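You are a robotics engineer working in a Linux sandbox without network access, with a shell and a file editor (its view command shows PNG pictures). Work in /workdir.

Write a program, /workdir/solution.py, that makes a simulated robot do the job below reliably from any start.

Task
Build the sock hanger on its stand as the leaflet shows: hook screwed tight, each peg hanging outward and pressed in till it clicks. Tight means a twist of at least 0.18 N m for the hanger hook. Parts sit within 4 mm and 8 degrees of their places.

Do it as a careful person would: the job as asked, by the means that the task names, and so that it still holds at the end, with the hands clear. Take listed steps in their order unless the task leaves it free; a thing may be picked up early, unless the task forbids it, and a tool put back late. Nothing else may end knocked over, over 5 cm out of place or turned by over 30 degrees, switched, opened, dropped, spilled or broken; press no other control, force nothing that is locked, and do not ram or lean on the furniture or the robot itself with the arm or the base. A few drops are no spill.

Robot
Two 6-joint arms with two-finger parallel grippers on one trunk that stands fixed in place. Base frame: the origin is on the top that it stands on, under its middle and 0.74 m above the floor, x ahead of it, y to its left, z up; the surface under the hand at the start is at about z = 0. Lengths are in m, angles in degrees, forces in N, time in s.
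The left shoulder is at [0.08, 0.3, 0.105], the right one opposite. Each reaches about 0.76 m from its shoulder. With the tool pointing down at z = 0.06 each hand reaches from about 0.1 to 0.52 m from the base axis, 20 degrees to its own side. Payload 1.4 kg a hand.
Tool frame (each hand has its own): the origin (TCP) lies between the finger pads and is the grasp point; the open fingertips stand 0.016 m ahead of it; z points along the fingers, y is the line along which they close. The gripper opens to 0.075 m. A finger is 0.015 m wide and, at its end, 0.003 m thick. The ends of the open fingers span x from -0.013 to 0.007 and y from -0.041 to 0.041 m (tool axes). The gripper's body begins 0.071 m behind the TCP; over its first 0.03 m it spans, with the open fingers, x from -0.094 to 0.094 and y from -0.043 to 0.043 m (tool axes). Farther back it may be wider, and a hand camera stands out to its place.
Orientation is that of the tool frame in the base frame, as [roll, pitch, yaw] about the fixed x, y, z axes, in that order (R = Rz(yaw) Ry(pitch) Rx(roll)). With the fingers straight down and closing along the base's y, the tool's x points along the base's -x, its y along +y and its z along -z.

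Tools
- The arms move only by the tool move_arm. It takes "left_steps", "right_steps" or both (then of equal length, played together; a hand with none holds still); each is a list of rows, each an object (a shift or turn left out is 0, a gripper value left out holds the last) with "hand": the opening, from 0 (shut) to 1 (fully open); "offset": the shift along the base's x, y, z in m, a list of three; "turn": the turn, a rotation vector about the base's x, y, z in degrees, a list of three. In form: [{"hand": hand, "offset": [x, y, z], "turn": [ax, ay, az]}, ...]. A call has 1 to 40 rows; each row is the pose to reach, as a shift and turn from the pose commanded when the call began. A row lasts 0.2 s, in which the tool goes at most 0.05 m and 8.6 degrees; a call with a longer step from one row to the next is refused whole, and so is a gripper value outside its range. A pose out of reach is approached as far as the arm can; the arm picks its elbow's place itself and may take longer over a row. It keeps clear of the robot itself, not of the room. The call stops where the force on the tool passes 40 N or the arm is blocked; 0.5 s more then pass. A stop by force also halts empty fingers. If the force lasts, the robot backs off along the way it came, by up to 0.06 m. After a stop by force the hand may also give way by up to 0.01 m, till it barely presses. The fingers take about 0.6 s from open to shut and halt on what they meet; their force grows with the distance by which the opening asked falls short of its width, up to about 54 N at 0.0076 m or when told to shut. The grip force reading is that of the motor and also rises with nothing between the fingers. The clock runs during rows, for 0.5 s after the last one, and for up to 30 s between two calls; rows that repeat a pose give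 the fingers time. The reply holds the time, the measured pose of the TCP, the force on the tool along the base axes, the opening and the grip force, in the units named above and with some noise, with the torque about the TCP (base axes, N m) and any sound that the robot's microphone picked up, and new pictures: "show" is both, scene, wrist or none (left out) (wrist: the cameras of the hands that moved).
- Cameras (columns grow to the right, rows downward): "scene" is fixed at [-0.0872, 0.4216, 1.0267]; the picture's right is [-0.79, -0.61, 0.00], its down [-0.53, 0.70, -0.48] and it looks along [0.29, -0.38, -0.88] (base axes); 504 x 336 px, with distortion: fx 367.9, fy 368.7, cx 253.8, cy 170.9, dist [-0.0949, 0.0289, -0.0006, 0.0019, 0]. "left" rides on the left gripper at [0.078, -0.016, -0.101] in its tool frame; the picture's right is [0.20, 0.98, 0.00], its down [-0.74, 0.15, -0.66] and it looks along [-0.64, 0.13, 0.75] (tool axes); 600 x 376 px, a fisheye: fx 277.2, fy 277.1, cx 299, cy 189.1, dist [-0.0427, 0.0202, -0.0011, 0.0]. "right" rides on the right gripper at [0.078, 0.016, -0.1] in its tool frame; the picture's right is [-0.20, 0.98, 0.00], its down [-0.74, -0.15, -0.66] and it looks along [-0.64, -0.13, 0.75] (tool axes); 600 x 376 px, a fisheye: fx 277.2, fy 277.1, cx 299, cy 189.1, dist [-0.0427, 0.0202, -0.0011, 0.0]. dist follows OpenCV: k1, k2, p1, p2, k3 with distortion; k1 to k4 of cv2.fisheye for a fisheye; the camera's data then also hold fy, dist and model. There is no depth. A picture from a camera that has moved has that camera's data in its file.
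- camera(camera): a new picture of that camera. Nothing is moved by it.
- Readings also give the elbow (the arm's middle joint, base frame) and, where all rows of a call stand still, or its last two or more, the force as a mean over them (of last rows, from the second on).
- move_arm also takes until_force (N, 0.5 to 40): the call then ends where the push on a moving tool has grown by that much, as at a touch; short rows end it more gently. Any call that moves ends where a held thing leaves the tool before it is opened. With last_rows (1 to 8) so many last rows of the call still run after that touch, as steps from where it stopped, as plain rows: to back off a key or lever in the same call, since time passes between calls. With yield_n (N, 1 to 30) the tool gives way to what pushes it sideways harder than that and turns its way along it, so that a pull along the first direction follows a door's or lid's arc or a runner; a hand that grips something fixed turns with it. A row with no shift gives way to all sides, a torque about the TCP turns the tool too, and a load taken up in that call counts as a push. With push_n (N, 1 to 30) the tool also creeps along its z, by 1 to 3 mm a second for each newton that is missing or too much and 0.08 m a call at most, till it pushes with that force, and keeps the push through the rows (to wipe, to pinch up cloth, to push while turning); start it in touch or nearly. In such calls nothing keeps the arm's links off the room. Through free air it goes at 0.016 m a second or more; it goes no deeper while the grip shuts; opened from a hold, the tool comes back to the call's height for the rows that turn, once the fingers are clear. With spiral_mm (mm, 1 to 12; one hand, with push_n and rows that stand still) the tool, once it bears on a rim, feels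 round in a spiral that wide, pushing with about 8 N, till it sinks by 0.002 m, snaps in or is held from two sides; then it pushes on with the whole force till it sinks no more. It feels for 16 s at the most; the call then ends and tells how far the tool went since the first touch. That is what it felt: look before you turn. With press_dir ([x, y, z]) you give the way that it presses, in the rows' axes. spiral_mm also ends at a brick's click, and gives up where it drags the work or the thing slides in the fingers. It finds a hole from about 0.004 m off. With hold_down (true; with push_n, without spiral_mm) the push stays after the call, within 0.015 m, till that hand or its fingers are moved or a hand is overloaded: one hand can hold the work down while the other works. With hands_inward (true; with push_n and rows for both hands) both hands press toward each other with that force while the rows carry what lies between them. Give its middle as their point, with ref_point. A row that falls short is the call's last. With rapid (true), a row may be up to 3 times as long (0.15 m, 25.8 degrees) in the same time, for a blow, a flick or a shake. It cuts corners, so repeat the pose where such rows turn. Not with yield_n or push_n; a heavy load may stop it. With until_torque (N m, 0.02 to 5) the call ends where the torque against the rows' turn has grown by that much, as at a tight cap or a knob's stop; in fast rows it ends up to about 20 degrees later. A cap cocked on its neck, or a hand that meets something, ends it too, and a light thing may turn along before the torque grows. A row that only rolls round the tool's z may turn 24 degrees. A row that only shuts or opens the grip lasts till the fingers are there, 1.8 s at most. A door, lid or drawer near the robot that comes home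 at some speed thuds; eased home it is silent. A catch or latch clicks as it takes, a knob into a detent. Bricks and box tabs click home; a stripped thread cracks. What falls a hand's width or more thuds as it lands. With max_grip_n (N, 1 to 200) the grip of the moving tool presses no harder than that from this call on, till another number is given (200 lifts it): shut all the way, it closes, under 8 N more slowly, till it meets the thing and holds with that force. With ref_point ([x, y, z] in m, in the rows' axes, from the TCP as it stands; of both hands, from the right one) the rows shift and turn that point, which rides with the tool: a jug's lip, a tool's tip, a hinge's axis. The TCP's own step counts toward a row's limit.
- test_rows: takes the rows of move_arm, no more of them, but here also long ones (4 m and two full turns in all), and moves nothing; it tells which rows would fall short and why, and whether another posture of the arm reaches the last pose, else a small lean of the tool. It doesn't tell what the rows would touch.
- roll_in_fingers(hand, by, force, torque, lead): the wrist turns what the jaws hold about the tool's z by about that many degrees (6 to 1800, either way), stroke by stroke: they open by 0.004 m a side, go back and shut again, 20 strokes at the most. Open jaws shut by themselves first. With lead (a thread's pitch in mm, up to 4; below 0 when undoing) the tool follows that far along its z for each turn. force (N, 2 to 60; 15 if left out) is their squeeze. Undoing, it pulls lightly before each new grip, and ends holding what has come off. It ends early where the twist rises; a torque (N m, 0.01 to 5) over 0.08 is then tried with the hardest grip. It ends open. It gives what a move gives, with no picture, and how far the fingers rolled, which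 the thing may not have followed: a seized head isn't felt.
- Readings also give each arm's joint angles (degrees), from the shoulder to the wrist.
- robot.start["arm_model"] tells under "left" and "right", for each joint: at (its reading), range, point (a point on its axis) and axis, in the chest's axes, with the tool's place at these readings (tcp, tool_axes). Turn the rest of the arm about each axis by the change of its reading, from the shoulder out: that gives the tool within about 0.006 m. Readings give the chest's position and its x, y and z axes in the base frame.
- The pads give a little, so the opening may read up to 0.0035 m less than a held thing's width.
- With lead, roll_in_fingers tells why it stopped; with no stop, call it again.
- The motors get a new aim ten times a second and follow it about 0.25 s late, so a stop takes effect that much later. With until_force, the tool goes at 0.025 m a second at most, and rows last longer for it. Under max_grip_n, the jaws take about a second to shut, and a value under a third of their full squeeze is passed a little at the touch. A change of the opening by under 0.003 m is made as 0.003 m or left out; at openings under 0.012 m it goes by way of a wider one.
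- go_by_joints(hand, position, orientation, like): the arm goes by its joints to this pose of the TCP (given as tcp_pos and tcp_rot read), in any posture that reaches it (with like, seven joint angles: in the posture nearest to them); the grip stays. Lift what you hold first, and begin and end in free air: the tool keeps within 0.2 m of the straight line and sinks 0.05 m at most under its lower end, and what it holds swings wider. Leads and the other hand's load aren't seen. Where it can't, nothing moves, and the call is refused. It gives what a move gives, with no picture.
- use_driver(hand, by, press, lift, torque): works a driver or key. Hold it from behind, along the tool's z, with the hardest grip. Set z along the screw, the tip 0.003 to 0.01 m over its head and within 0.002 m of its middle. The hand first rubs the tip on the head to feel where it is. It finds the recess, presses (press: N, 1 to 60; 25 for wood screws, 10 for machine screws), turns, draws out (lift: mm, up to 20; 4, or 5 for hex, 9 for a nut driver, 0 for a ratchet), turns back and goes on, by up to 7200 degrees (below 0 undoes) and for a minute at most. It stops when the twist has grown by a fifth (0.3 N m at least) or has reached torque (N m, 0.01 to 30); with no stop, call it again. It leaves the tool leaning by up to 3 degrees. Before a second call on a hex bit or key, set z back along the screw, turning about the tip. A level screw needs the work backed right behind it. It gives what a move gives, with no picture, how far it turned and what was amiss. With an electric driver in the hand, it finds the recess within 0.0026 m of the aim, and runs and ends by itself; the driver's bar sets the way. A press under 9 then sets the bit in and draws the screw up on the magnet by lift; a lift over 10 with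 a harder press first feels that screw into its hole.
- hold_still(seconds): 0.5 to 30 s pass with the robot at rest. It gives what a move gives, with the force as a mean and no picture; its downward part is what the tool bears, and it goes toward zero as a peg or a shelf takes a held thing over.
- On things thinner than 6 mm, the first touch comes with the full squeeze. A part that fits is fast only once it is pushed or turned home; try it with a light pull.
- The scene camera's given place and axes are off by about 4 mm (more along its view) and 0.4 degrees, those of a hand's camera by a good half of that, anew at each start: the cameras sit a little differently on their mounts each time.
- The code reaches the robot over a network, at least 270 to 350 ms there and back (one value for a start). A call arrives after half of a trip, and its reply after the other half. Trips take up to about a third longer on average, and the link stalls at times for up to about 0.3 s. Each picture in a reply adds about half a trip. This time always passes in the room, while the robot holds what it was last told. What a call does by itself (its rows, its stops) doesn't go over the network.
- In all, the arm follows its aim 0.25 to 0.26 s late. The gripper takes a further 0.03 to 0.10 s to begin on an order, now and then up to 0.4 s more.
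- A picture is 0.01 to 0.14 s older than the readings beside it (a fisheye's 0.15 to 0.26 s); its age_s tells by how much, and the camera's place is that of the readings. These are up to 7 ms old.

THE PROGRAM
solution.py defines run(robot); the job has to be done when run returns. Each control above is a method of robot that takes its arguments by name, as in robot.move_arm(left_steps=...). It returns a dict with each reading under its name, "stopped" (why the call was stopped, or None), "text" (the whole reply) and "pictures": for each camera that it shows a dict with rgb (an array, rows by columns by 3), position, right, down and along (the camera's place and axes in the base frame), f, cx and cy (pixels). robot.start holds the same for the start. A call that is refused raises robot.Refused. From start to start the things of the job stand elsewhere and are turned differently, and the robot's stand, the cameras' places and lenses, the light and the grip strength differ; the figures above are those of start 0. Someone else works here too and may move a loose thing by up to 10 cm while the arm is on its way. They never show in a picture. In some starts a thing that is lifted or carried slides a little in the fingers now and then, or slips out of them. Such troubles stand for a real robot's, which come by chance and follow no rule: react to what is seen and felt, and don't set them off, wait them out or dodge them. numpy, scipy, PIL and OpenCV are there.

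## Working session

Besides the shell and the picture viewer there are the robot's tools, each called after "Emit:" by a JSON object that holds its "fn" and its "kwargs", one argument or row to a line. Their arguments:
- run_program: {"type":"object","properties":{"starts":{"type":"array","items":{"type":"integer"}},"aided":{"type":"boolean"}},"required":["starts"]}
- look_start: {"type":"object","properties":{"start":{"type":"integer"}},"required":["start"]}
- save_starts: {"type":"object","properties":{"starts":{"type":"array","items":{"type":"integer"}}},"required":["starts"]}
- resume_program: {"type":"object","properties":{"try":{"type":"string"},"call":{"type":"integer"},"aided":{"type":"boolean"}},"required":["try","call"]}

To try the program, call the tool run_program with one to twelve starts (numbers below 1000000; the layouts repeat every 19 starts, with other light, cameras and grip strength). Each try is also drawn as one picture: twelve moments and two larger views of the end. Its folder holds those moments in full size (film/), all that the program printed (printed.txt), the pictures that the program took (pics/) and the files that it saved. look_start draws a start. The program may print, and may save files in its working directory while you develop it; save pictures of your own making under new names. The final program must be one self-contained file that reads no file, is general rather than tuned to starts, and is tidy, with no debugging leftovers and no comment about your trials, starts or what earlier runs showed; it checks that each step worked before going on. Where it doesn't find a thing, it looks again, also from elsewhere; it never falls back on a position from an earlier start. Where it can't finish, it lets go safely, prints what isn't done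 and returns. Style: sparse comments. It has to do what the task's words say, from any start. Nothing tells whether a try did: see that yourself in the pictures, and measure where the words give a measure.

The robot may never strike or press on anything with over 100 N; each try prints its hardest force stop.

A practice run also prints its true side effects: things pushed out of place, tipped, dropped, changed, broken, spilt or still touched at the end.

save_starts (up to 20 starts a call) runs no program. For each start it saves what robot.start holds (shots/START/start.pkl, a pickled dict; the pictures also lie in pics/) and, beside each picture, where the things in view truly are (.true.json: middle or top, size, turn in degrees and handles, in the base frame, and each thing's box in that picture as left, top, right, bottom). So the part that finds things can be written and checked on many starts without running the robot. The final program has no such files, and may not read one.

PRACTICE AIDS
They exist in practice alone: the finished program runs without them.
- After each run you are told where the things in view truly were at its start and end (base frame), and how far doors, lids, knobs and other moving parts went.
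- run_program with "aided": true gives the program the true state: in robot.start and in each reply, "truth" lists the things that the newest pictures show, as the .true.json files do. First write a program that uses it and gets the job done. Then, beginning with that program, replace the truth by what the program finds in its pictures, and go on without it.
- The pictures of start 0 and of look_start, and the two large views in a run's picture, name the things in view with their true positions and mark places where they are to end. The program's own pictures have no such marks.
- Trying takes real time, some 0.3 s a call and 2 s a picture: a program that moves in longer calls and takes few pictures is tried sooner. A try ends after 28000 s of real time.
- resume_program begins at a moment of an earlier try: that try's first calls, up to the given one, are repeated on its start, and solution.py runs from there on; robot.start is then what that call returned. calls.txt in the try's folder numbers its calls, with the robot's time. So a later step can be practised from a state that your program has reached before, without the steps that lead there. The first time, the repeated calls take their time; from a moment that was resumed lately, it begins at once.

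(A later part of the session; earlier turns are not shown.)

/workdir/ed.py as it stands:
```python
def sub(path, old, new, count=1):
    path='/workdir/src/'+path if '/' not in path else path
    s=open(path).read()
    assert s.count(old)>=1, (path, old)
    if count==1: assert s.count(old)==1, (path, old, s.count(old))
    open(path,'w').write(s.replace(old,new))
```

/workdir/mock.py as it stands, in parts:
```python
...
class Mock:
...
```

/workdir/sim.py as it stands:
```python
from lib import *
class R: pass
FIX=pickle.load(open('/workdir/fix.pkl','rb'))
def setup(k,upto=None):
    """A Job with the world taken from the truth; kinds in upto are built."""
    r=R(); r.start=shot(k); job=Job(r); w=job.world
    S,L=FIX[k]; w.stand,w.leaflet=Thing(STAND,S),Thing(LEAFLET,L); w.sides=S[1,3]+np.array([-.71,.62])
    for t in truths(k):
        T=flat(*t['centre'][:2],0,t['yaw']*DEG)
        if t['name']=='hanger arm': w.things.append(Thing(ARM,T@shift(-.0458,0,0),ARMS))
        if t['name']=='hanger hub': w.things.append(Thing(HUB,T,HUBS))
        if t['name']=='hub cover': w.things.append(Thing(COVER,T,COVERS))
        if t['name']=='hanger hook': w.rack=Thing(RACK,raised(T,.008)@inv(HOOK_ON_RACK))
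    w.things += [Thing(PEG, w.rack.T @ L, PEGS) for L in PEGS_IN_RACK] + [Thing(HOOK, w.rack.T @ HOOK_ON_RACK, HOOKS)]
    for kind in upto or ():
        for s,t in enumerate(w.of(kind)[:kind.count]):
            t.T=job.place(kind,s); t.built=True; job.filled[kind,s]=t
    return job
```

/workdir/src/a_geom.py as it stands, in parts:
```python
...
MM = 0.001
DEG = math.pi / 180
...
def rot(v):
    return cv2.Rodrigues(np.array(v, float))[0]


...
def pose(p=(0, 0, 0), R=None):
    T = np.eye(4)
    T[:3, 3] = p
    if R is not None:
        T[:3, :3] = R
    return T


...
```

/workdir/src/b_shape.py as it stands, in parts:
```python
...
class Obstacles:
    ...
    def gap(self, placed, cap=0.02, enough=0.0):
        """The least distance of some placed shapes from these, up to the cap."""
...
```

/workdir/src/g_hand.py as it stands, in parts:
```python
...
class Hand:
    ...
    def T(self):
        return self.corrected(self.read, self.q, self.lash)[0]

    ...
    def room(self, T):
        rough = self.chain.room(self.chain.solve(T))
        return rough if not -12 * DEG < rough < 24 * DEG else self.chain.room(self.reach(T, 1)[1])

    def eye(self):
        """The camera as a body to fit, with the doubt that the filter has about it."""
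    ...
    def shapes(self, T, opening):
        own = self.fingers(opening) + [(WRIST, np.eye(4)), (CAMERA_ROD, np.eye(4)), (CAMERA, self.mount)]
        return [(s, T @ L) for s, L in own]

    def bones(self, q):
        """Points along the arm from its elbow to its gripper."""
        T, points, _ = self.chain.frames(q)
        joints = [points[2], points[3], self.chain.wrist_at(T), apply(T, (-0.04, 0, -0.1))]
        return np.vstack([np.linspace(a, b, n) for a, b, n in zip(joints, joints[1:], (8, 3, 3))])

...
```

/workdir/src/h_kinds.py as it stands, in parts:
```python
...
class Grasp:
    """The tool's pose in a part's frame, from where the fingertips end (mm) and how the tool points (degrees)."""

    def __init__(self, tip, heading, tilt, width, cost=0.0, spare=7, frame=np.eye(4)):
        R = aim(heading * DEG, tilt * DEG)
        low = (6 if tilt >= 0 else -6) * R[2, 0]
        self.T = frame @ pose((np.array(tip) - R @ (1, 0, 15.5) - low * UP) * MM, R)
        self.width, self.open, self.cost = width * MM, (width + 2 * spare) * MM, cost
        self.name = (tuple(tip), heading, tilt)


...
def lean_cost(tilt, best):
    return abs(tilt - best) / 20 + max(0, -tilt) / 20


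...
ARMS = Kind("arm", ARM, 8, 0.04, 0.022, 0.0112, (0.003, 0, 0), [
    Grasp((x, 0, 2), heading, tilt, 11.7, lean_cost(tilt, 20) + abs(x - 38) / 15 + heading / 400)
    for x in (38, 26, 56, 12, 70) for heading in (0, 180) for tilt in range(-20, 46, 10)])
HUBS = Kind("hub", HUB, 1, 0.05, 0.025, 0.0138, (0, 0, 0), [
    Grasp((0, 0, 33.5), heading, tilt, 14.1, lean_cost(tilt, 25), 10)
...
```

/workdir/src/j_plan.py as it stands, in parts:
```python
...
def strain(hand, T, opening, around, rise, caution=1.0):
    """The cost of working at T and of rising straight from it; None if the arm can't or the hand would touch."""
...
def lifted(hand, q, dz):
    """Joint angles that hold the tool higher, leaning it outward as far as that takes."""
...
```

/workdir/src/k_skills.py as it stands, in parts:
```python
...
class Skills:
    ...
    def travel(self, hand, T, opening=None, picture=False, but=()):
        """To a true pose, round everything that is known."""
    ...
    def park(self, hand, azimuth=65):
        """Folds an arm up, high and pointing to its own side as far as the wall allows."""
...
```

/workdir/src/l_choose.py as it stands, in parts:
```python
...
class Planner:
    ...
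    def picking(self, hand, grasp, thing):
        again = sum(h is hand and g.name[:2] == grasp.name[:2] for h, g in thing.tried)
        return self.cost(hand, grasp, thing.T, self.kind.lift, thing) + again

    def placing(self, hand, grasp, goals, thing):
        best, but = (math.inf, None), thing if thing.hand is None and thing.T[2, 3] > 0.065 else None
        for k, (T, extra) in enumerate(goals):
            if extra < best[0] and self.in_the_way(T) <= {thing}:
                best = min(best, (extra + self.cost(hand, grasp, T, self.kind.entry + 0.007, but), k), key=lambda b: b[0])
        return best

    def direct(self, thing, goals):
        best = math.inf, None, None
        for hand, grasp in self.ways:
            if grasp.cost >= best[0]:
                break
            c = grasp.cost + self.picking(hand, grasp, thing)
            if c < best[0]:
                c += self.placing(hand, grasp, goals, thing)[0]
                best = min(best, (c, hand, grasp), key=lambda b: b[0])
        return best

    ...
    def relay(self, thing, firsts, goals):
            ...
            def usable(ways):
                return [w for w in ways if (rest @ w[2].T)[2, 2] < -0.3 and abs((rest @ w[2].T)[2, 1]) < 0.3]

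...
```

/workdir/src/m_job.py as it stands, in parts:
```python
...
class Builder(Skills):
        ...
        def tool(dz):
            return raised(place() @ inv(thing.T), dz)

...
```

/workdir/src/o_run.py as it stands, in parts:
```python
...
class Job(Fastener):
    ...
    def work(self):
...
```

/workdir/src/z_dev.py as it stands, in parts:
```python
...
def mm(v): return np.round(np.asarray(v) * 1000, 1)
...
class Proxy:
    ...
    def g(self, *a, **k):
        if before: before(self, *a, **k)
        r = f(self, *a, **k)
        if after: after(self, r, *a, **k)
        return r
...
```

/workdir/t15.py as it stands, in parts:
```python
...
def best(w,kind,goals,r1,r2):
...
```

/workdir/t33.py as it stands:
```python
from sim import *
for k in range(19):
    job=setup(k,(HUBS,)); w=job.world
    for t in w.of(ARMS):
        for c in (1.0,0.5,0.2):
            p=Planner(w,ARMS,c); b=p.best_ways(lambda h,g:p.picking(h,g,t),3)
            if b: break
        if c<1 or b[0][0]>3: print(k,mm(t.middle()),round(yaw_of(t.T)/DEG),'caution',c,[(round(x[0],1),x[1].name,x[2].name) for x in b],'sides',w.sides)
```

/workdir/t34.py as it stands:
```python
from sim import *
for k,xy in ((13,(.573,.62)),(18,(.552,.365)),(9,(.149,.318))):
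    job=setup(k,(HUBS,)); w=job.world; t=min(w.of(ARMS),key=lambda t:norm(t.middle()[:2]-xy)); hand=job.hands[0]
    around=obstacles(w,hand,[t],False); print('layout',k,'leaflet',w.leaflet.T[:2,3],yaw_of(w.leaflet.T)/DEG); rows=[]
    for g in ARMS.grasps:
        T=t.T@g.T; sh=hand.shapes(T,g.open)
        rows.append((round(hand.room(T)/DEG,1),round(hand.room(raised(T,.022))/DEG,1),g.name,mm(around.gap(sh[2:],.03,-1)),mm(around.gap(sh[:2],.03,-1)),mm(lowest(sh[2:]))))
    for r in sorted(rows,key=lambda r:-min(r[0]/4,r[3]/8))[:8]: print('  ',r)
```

View /tmp/a.png

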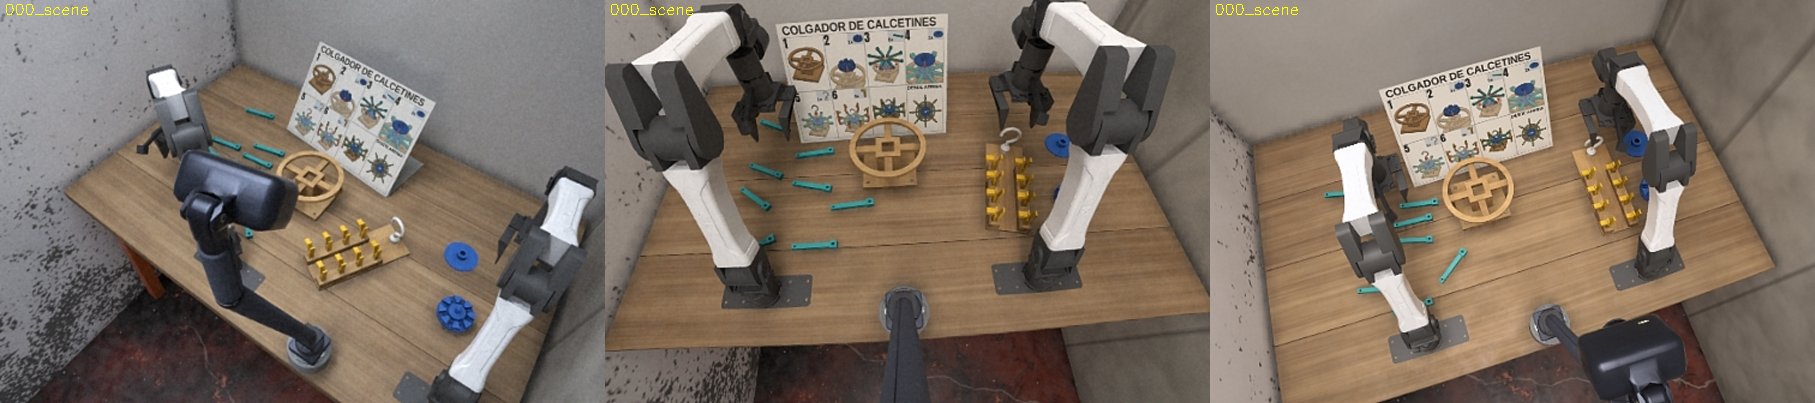

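```bash
cd /workdir && python3 - <<'EOF'
from ed import sub
h='h_kinds.py'
sub(h,'''    """The tool's pose in a part's frame, from where the fingertips end (mm) and how the tool points (degrees)."""

    def __init__(self, tip, heading, tilt, width, cost=0.0, spare=7, frame=np.eye(4)):
''','''    """The tool's pose in a part's frame, from where the fingertips end (mm) and how the tool points (degrees).
    A rough grasp only serves to carry the part to where it can be taken better."""

    def __init__(self, tip, heading, tilt, width, cost=0.0, spare=7, frame=np.eye(4), rough=False):
''')
sub(h,'''        self.name = (tuple(tip), heading, tilt)
''','''        self.name, self.rough = (tuple(tip), heading, tilt), rough
''')
sub(h,'''    for x in (38, 26, 56, 12, 70) for heading in (0, 180) for tilt in range(-20, 46, 10)])
''','''    for x in (38, 26, 56, 12, 70) for heading in (0, 180) for tilt in range(-20, 46, 10)] + [
    Grasp((0, 0, -2.5), heading, tilt, 13, 2 + abs(roll) / 6 + lean_cost(tilt, 10) + abs(x - 45) / 30, 6,
          pose((x * MM, 0, 0.0058 + abs(roll) * 4e-5), rot((roll * DEG, 0, 0))), rough=True)
    for x in (45, 68, 20) for heading in (0, 180) for tilt in (-10, 5, 20, 35) for roll in (-24, -16, -8, 8, 16, 24)])
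''')
l='l_choose.py'
sub(l,'''        for k, (T, extra) in enumerate(goals):
''','''        for k, (T, extra) in enumerate(() if grasp.rough else goals):
''')
sub(l,'''abs((rest @ w[2].T)[2, 1]) < 0.3]''','''abs((rest @ w[2].T)[2, 1]) < 0.45]''')
sub(l,'''            if grasp.cost >= best[0]:
                break
            c = grasp.cost + self.picking(hand, grasp, thing)
''','''            if grasp.cost >= best[0]:
                break
            c = math.inf if grasp.rough else grasp.cost + self.picking(hand, grasp, thing)
''')
EOF
python3 t33.py | cut -c1-260; cat >> t34.py <<'EOF'
    for r in sorted([(round(strain(hand,t.T@g.T,g.open,around,.022) or 99,1),round(g.cost,1),round(math.degrees(math.asin(g.T[2,1]))),g.name,mm(g.T[:3,3]),round(hand.room(t.T@g.T)/DEG)) for g in ARMS.grasps],key=lambda r:r[0]+r[1])[:5]: print('  >',r)
EOF
python3 t34.py | grep '>'
```

```text
9 [149.  318.    7.2] -90 caution 1.0 [(np.float64(5.2), 'left', ((0, 0, -2.5), 0, 5)), (np.float64(5.3), 'left', ((0, 0, -2.5), 180, 5)), (np.float64(5.4), 'left', ((12, 0, 2), 180, -20))] sides [-0.64  0.69]
13 [573.  620.    7.2] -78 caution 1.0 [(np.float64(7.0), 'left', ((0, 0, -2.5), 180, 20)), (np.float64(7.0), 'left', ((0, 0, -2.5), 0, 5)), (np.float64(7.4), 'left', ((0, 0, -2.5), 0, 5))] sides [-0.45  0.88]
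18 [552.  365.    7.2] -117 caution 1.0 [(np.float64(4.5), 'left', ((0, 0, -2.5), 180, 5)), (np.float64(5.1), 'left', ((0, 0, -2.5), 180, 5)), (np.float64(5.5), 'left', ((0, 0, -2.5), 180, 20))] sides [-0.69  0.64]
  > (0.4, 6.2, 24, ((0, 0, -2.5), 0, 5), array([44.6, -5.5, 19.1]), 9)
  > (0.3, 6.5, -24, ((0, 0, -2.5), 180, 20), array([49.4, -5.9, 20. ]), 20)
  > (0.0, 7.0, 24, ((0, 0, -2.5), 0, 5), array([67.6, -5.5, 19.1]), 12)
  > (0.5, 7.3, -24, ((0, 0, -2.5), 180, 20), array([24.4, -5.9, 20. ]), 14)
  > (99, 0.0, 0, ((38, 0, 2), 0, 20), array([33.6,  0. , 19. ]), -180)
  > (0.7, 4.6, -8, ((0, 0, -2.5), 180, 20), array([72.4, -2. , 20.4]), 41)
  > (0.4, 5.2, -16, ((0, 0, -2.5), 180, 20), array([49.4, -4. , 20.3]), 52)
  > (2.0, 4.4, -8, ((0, 0, -2.5), 180, 5), array([20.4, -1.9, 19.5]), 11)
  > (1.1, 6.2, -16, ((0, 0, -2.5), 180, -10), array([41.3, -3.8, 19.5]), 10)
  > (0.7, 7.3, -24, ((0, 0, -2.5), 180, 20), array([24.4, -5.9, 20. ]), 61)
  > (0.0, 4.9, -16, ((0, 0, -2.5), 0, 5), array([44.6,  3.7, 19.5]), 19)
  > (0.1, 4.9, 16, ((0, 0, -2.5), 180, 5), array([45.4,  3.7, 19.5]), 22)
  > (0.0, 5.2, 16, ((0, 0, -2.5), 180, 20), array([49.4,  4. , 20.3]), 18)
  > (0.1, 5.2, 0, ((12, 0, 2), 180, -20), array([ 5.8,  0. , 18.3]), 27)
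  > (0.0, 5.7, 16, ((0, 0, -2.5), 180, 5), array([68.4,  3.7, 19.5]), 20)
```

```bash
cd /workdir && cat > t35.py <<'EOF'
from mock import *
import mock,lib
_route=route
def rt(hand,goal,around,opening,bones,margin=0.022):
    try: return _route(hand,goal,around,opening,bones,margin)
    except Trouble:
        print('ROUTE FAIL q',np.round(hand.q/DEG),'goal',np.round(goal/DEG),mm(hand.T[:3,3]),mm(hand.chain.tool(goal)[:3,3]))
        for T in (hand.T,hand.chain.tool(goal)):
            sh=hand.shapes(T,opening)+([(hand.thing.shape,T@hand.thing.T)] if hand.thing else []); print(' gaps',[mm(around.gap([s],.05,-1)) for s in sh])
        for s in np.linspace(0,1,11):
            out=[]
            for dz in (0,.03,.07,.12,.18):
                q=lifted(hand,hand.q+s*(goal-hand.q),dz)
                if q is None: out.append(None); continue
                T=hand.chain.tool(q); sh=hand.shapes(T,opening)+([(hand.thing.shape,T@hand.thing.T)] if hand.thing else []); out.append((float(mm(around.gap(sh,.05,-1))),float(mm(cdist(hand.bones(q),bones).min()))))
            print(round(s,1),out)
        raise SystemExit
Skills.travel.__globals__['route']=rt
k=int(sys.argv[1])
j0=setup(k); m=Mock(k); job=Job(Proxy(m)); m.job=job; w=job.world
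w.__dict__.update({a:b for a,b in j0.world.__dict__.items() if a!='hands'})
for h in job.hands: job.park(h)
job.ready=True; job.work()
EOF
timeout 300 python3 t35.py 5 | grep -A16 'ROUTE FAIL'
```

```text
ROUTE FAIL q [ 38.  38.  52.  86. 120.  83.] goal [  5.  24.  90.  65.  70. -86.] [432.7  64.2 129.9] [434.2 252.2  59. ]
 gaps [np.float64(21.4), np.float64(21.7), np.float64(37.0), np.float64(37.0), np.float64(42.1), np.float64(50.0), np.float64(46.0)]
 gaps [np.float64(24.8), np.float64(24.5), np.float64(50.0), np.float64(50.0), np.float64(50.0), np.float64(50.0), np.float64(50.0)]
0.0 [(21.4, 413.4), (30.5, 415.4), (50.0, 419.5), (50.0, 421.7), (50.0, 428.1)]
0.1 [(0.5, 427.8), (26.4, 429.4), (50.0, 429.5), (50.0, 434.2), (50.0, 439.3)]
0.2 [(3.9, 440.1), (19.5, 441.4), (49.1, 442.0), (50.0, 445.3), (50.0, 449.7)]
0.3 [(-1.4, 451.5), (23.9, 452.6), (49.6, 452.4), (50.0, 455.6), (50.0, 458.8)]
0.4 [(8.8, 461.0), (21.9, 461.1), (50.0, 462.2), (50.0, 464.1), (50.0, 466.6)]
0.5 [(24.7, 470.0), (29.2, 470.2), (50.0, 469.9), (50.0, 471.8), (50.0, 473.7)]
0.6 [(33.9, 478.4), (39.4, 478.6), (50.0, 476.7), (50.0, 477.6), (50.0, 479.2)]
0.7 [(41.2, 486.2), (50.0, 486.2), (50.0, 482.8), (50.0, 482.4), (50.0, 483.3)]
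0.8 [(38.2, 493.3), (50.0, 493.1), (50.0, 494.0), (50.0, 489.2), (50.0, 487.4)]
0.9 [(30.4, 499.7), (50.0, 499.3), (50.0, 499.9), (50.0, 493.6), (50.0, 490.7)]
1.0 [(24.5, 505.5), (47.8, 504.7), (50.0, 504.9), (50.0, 497.1), (50.0, 493.0)]
```

```bash
cd /workdir; ls; wc -l src/*.py
```

```text
ba.py
ba0.pkl
ba1.pkl
ba2.pkl
ba2.py
build.py
dev.py
ed.py
err0.pkl
exp
fix.pkl
geo.py
kin.py
lg.sh
lib.py
mock.py
models.py
mont.py
o1.txt
o2.txt
old
pick.py
pics
runs
shots
sim.py
solution.py
src
start0
t1.py
t10.py
t11.py
t12.py
t13.py
t14.py
t15.py
t16.py
t17.py
t18.py
t19.py
t2.py
t20.py
t21.py
t22.py
t23.py
t24.py
t25.py
t26.py
t27.py
t28.py
t29.py
t3.py
t30.py
t31.py
t32.py
t33.py
t34.py
t35.py
t4.py
t5.py
t6.py
t7.py
t8.py
t9.py
undef.py
v
zoom.py
    99 src/a_geom.py
   152 src/b_shape.py
   169 src/c_view.py
   136 src/d_fit.py
   126 src/e_parts.py
    66 src/f_chain.py
   238 src/g_hand.py
    67 src/h_kinds.py
   212 src/i_world.py
   100 src/j_plan.py
   262 src/k_skills.py
   126 src/l_choose.py
   164 src/m_job.py
   198 src/n_fasten.py
    92 src/o_run.py
    84 src/z_dev.py
  2291 total
```

```bash
cd /workdir; cat src/j_plan.py; cat src/f_chain.py
```

```text
# ---------------------------------------------------------------- planning

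ARMS_APART = 0.115


def obstacles(world, hand, but=(), other=True):
    placed = [(t.shape, t.T) for t in world.standing(but)] + [(MAST, np.eye(4))]
    for h in world.hands:
        placed.append((POST, pose((*h.chain.base[:2], 0))))
        if other and h is not hand:
            placed += h.links()
    return Obstacles(placed, world.sides + [0.01, -0.01])


def strain(hand, T, opening, around, rise, caution=1.0):
    """The cost of working at T and of rising straight from it; None if the arm can't or the hand would touch."""
    room = hand.room(T)
    if room < 4 * DEG * caution:
        return None
    room = min(room, hand.room(raised(T, rise)))
    if room < 2 * DEG * caution or lowest(hand.shapes(T, opening)[2:]) < 0.005 + 0.003 * caution:
        return None
    gap = 0.012
    for dz in (0, rise / 2, rise):
        shapes = hand.shapes(raised(T, dz), opening)
        gap = min(around.gap(shapes[2:], gap + 0.003, 0.005) - 0.003, around.gap(shapes[:2], gap - 0.005, -0.002) + 0.005)
        if gap < 0.004 + 0.0016 * caution:
            return None
    return 1.5 * max(0, 1 - room / (12 * DEG)) + 2 * (1 - gap / 0.012)


def lifted(hand, q, dz):
    """Joint angles that hold the tool higher, leaning it outward as far as that takes."""
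    T, _, axes = hand.chain.frames(q)
    for lean in range(0, 61, 10):
        up = hand.chain.solve(pose(T[:3, 3] + dz * UP, rot(-axes[1] * lean * DEG) @ T[:3, :3]))
        if hand.chain.room(up) > 2 * DEG:
            return up
    return None


def route(hand, goal, around, opening, bones, margin=0.022):
    """Joint angles to pass through from where the hand is to the goal, keeping clear of everything."""
    def where(q):
        return hand.corrected(hand.chain.tool(q), q)[0]

    def clearance(T, need):
        shapes = hand.shapes(T, opening) + ([(hand.thing.shape, T @ hand.thing.T)] if hand.thing else [])
        return min(lowest(shapes), around.gap(shapes, need + 0.001, need - 0.001))

    def size(d):
        return norm(d * [0.4, 0.4, 0.35, 0.2, 0.2, 0.12], axis=-1)

    def passable(q):
        own = hand.bones(q)
        if cdist(own, bones).min() < apart or around.off_walls(own[:, 1]) < 0.045:
            return False
        T = where(q)
        need = min([margin] + [gap - 0.002 + 0.25 * norm(T[:3, 3] - E[:3, 3]) for E, gap in ends])
        return clearance(T, need) >= need

    def free(a, b):
        n = int(size(b - a) / 0.015) + 2
        return all(passable(a + (b - a) * k / n) for k in sorted(range(1, n), key=lambda k: -(k & -k)))

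    nodes = [np.clip(hand.q, hand.chain.lo, hand.chain.hi), goal]
    ends, apart = [], min([ARMS_APART] + [cdist(hand.bones(q), bones).min() - 0.005 for q in nodes])
    for T in map(where, nodes):
        shapes = hand.shapes(T, opening) + ([(hand.thing.shape, T @ hand.thing.T)] if hand.thing else [])
        ends.append((T, min(lowest(shapes), around.gap(shapes, margin, -1))))
    checked = {}
    for batch in range(8):
        if batch == 0:
            more = [lifted(hand, nodes[0] + s * (goal - nodes[0]), dz) for s in (0, 0.5, 1) for dz in (0.03, 0.07, 0.12, 0.18)]
        else:
            more = [lifted(hand, nodes[0] + RANDOM.choice([0, 1, RANDOM.random()]) * (goal - nodes[0])
                           + RANDOM.standard_normal(6) * RANDOM.uniform(3, 15) * DEG, RANDOM.uniform(0, 0.16)) for _ in range(20)]
        nodes += [q for q in more if q is not None and passable(q)]
        Q = np.array(nodes)
        cost = size(Q[:, None] - Q[None]) + 0.01
        for (i, j), ok in checked.items():
            cost[i, j] = cost[j, i] = cost[i, j] * ok
        for _ in range(60):
            length, before = dijkstra(cost, indices=0, return_predecessors=True)
            if np.isinf(length[1]):
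                break
            path = [1]
            while path[-1]:
                path.append(before[path[-1]])
            for i, j in (sorted(pair) for pair in zip(path, path[1:])):
                if (i, j) not in checked:
                    checked[i, j] = free(nodes[i], nodes[j])
                if not checked[i, j]:
                    cost[i, j] = cost[j, i] = 0
                    break
            else:
                return [nodes[i] for i in path[::-1]]
    raise Trouble("no free way for the arm")


# ---------------------------------------------------------------- an arm's joints

def angle_about(axis, a, b):
    return math.atan2(axis @ np.cross(a, b), a @ b - (a @ axis) * (b @ axis))


class Chain:
    """A turning base, three pitch joints and two crossing wrist joints."""

    def __init__(self, model, chest):
        self.use = use = [i for i, (lo, hi) in enumerate(model["range"]) if hi > lo]
        self.at = np.array(model["at"])[use] * DEG
        self.lo, self.hi = np.array(model["range"])[use].T * DEG
        self.point = np.array(model["point"])[use] + chest
        self.axis = np.array(model["axis"])[use]
        self.axis /= norm(self.axis, axis=1)[:, None]
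        self.home = pose(np.array(model["tcp"]) + chest, square_up(np.array(model["tool_axes"]).T))
        self.wrist = self.point[5] + self.axis[5] * (self.axis[5] @ (self.point[4] - self.point[5]))
        self.base = self.point[0]
        bend = angle_about(self.axis[1], *np.diff(self.point[1:4], axis=0))
        self.lo[2] = max(self.lo[2], self.at[2] - bend + 16 * DEG)

    def frames(self, q):
        """The tool's pose, and each joint's place and axis."""
        M, points, axes = np.eye(4), [], []
        for p, a, turn in zip(self.point, self.axis, q - self.at):
            points.append(apply(M, p))
            axes.append(M[:3, :3] @ a)
            R = rot(a * turn)
            M = M @ pose(p - R @ p, R)
        return M @ self.home, np.array(points), np.array(axes)

    def tool(self, q):
        return self.frames(q)[0]

    def wrist_at(self, T):
        return apply(T @ inv(self.home), self.wrist)

    def solve(self, T):
        """Joint angles for a pose, within their ranges or not; None if it is too far away."""
        p, a, n = self.point, self.axis, self.axis[1]
        M = T @ inv(self.home)
        first = angle_about(a[0], self.wrist - p[0], apply(M, self.wrist) - p[0])
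        back = rot(-a[0] * first)
        R, wrist = back @ M[:3, :3], p[0] + back @ (apply(M, self.wrist) - p[0])
        roll = R @ a[5]
        pitch = angle_about(n, a[5], roll)
        P = rot(n * pitch)
        fifth = angle_about(a[4], a[5], P.T @ roll)
        sixth = angle_about(a[5], a[4], (P @ rot(a[4] * fifth)).T @ R @ a[4])
        upper, fore, span = p[2] - p[1], p[3] - p[2], wrist + P @ (p[3] - self.wrist) - p[1]
        bend = (span @ span - upper @ upper - fore @ fore) / (2 * norm(upper) * norm(fore))
        if not -0.99 < bend < 1.15:
            return None
        now = angle_about(n, upper, fore)
        third = math.copysign(math.acos(min(bend, 0.99)), now) - now
        second = angle_about(n, upper + rot(n * third) @ fore, span)
        q = self.at + [first, second, third, pitch - second - third, fifth, sixth]
        middle = (self.lo + self.hi) / 2
        return middle + wrap(q - middle)

    def room(self, q):
        """How far the joints are from the nearest end of their ranges."""
        return -math.pi if q is None else float(min((q - self.lo).min(), (self.hi - q).min()))
```

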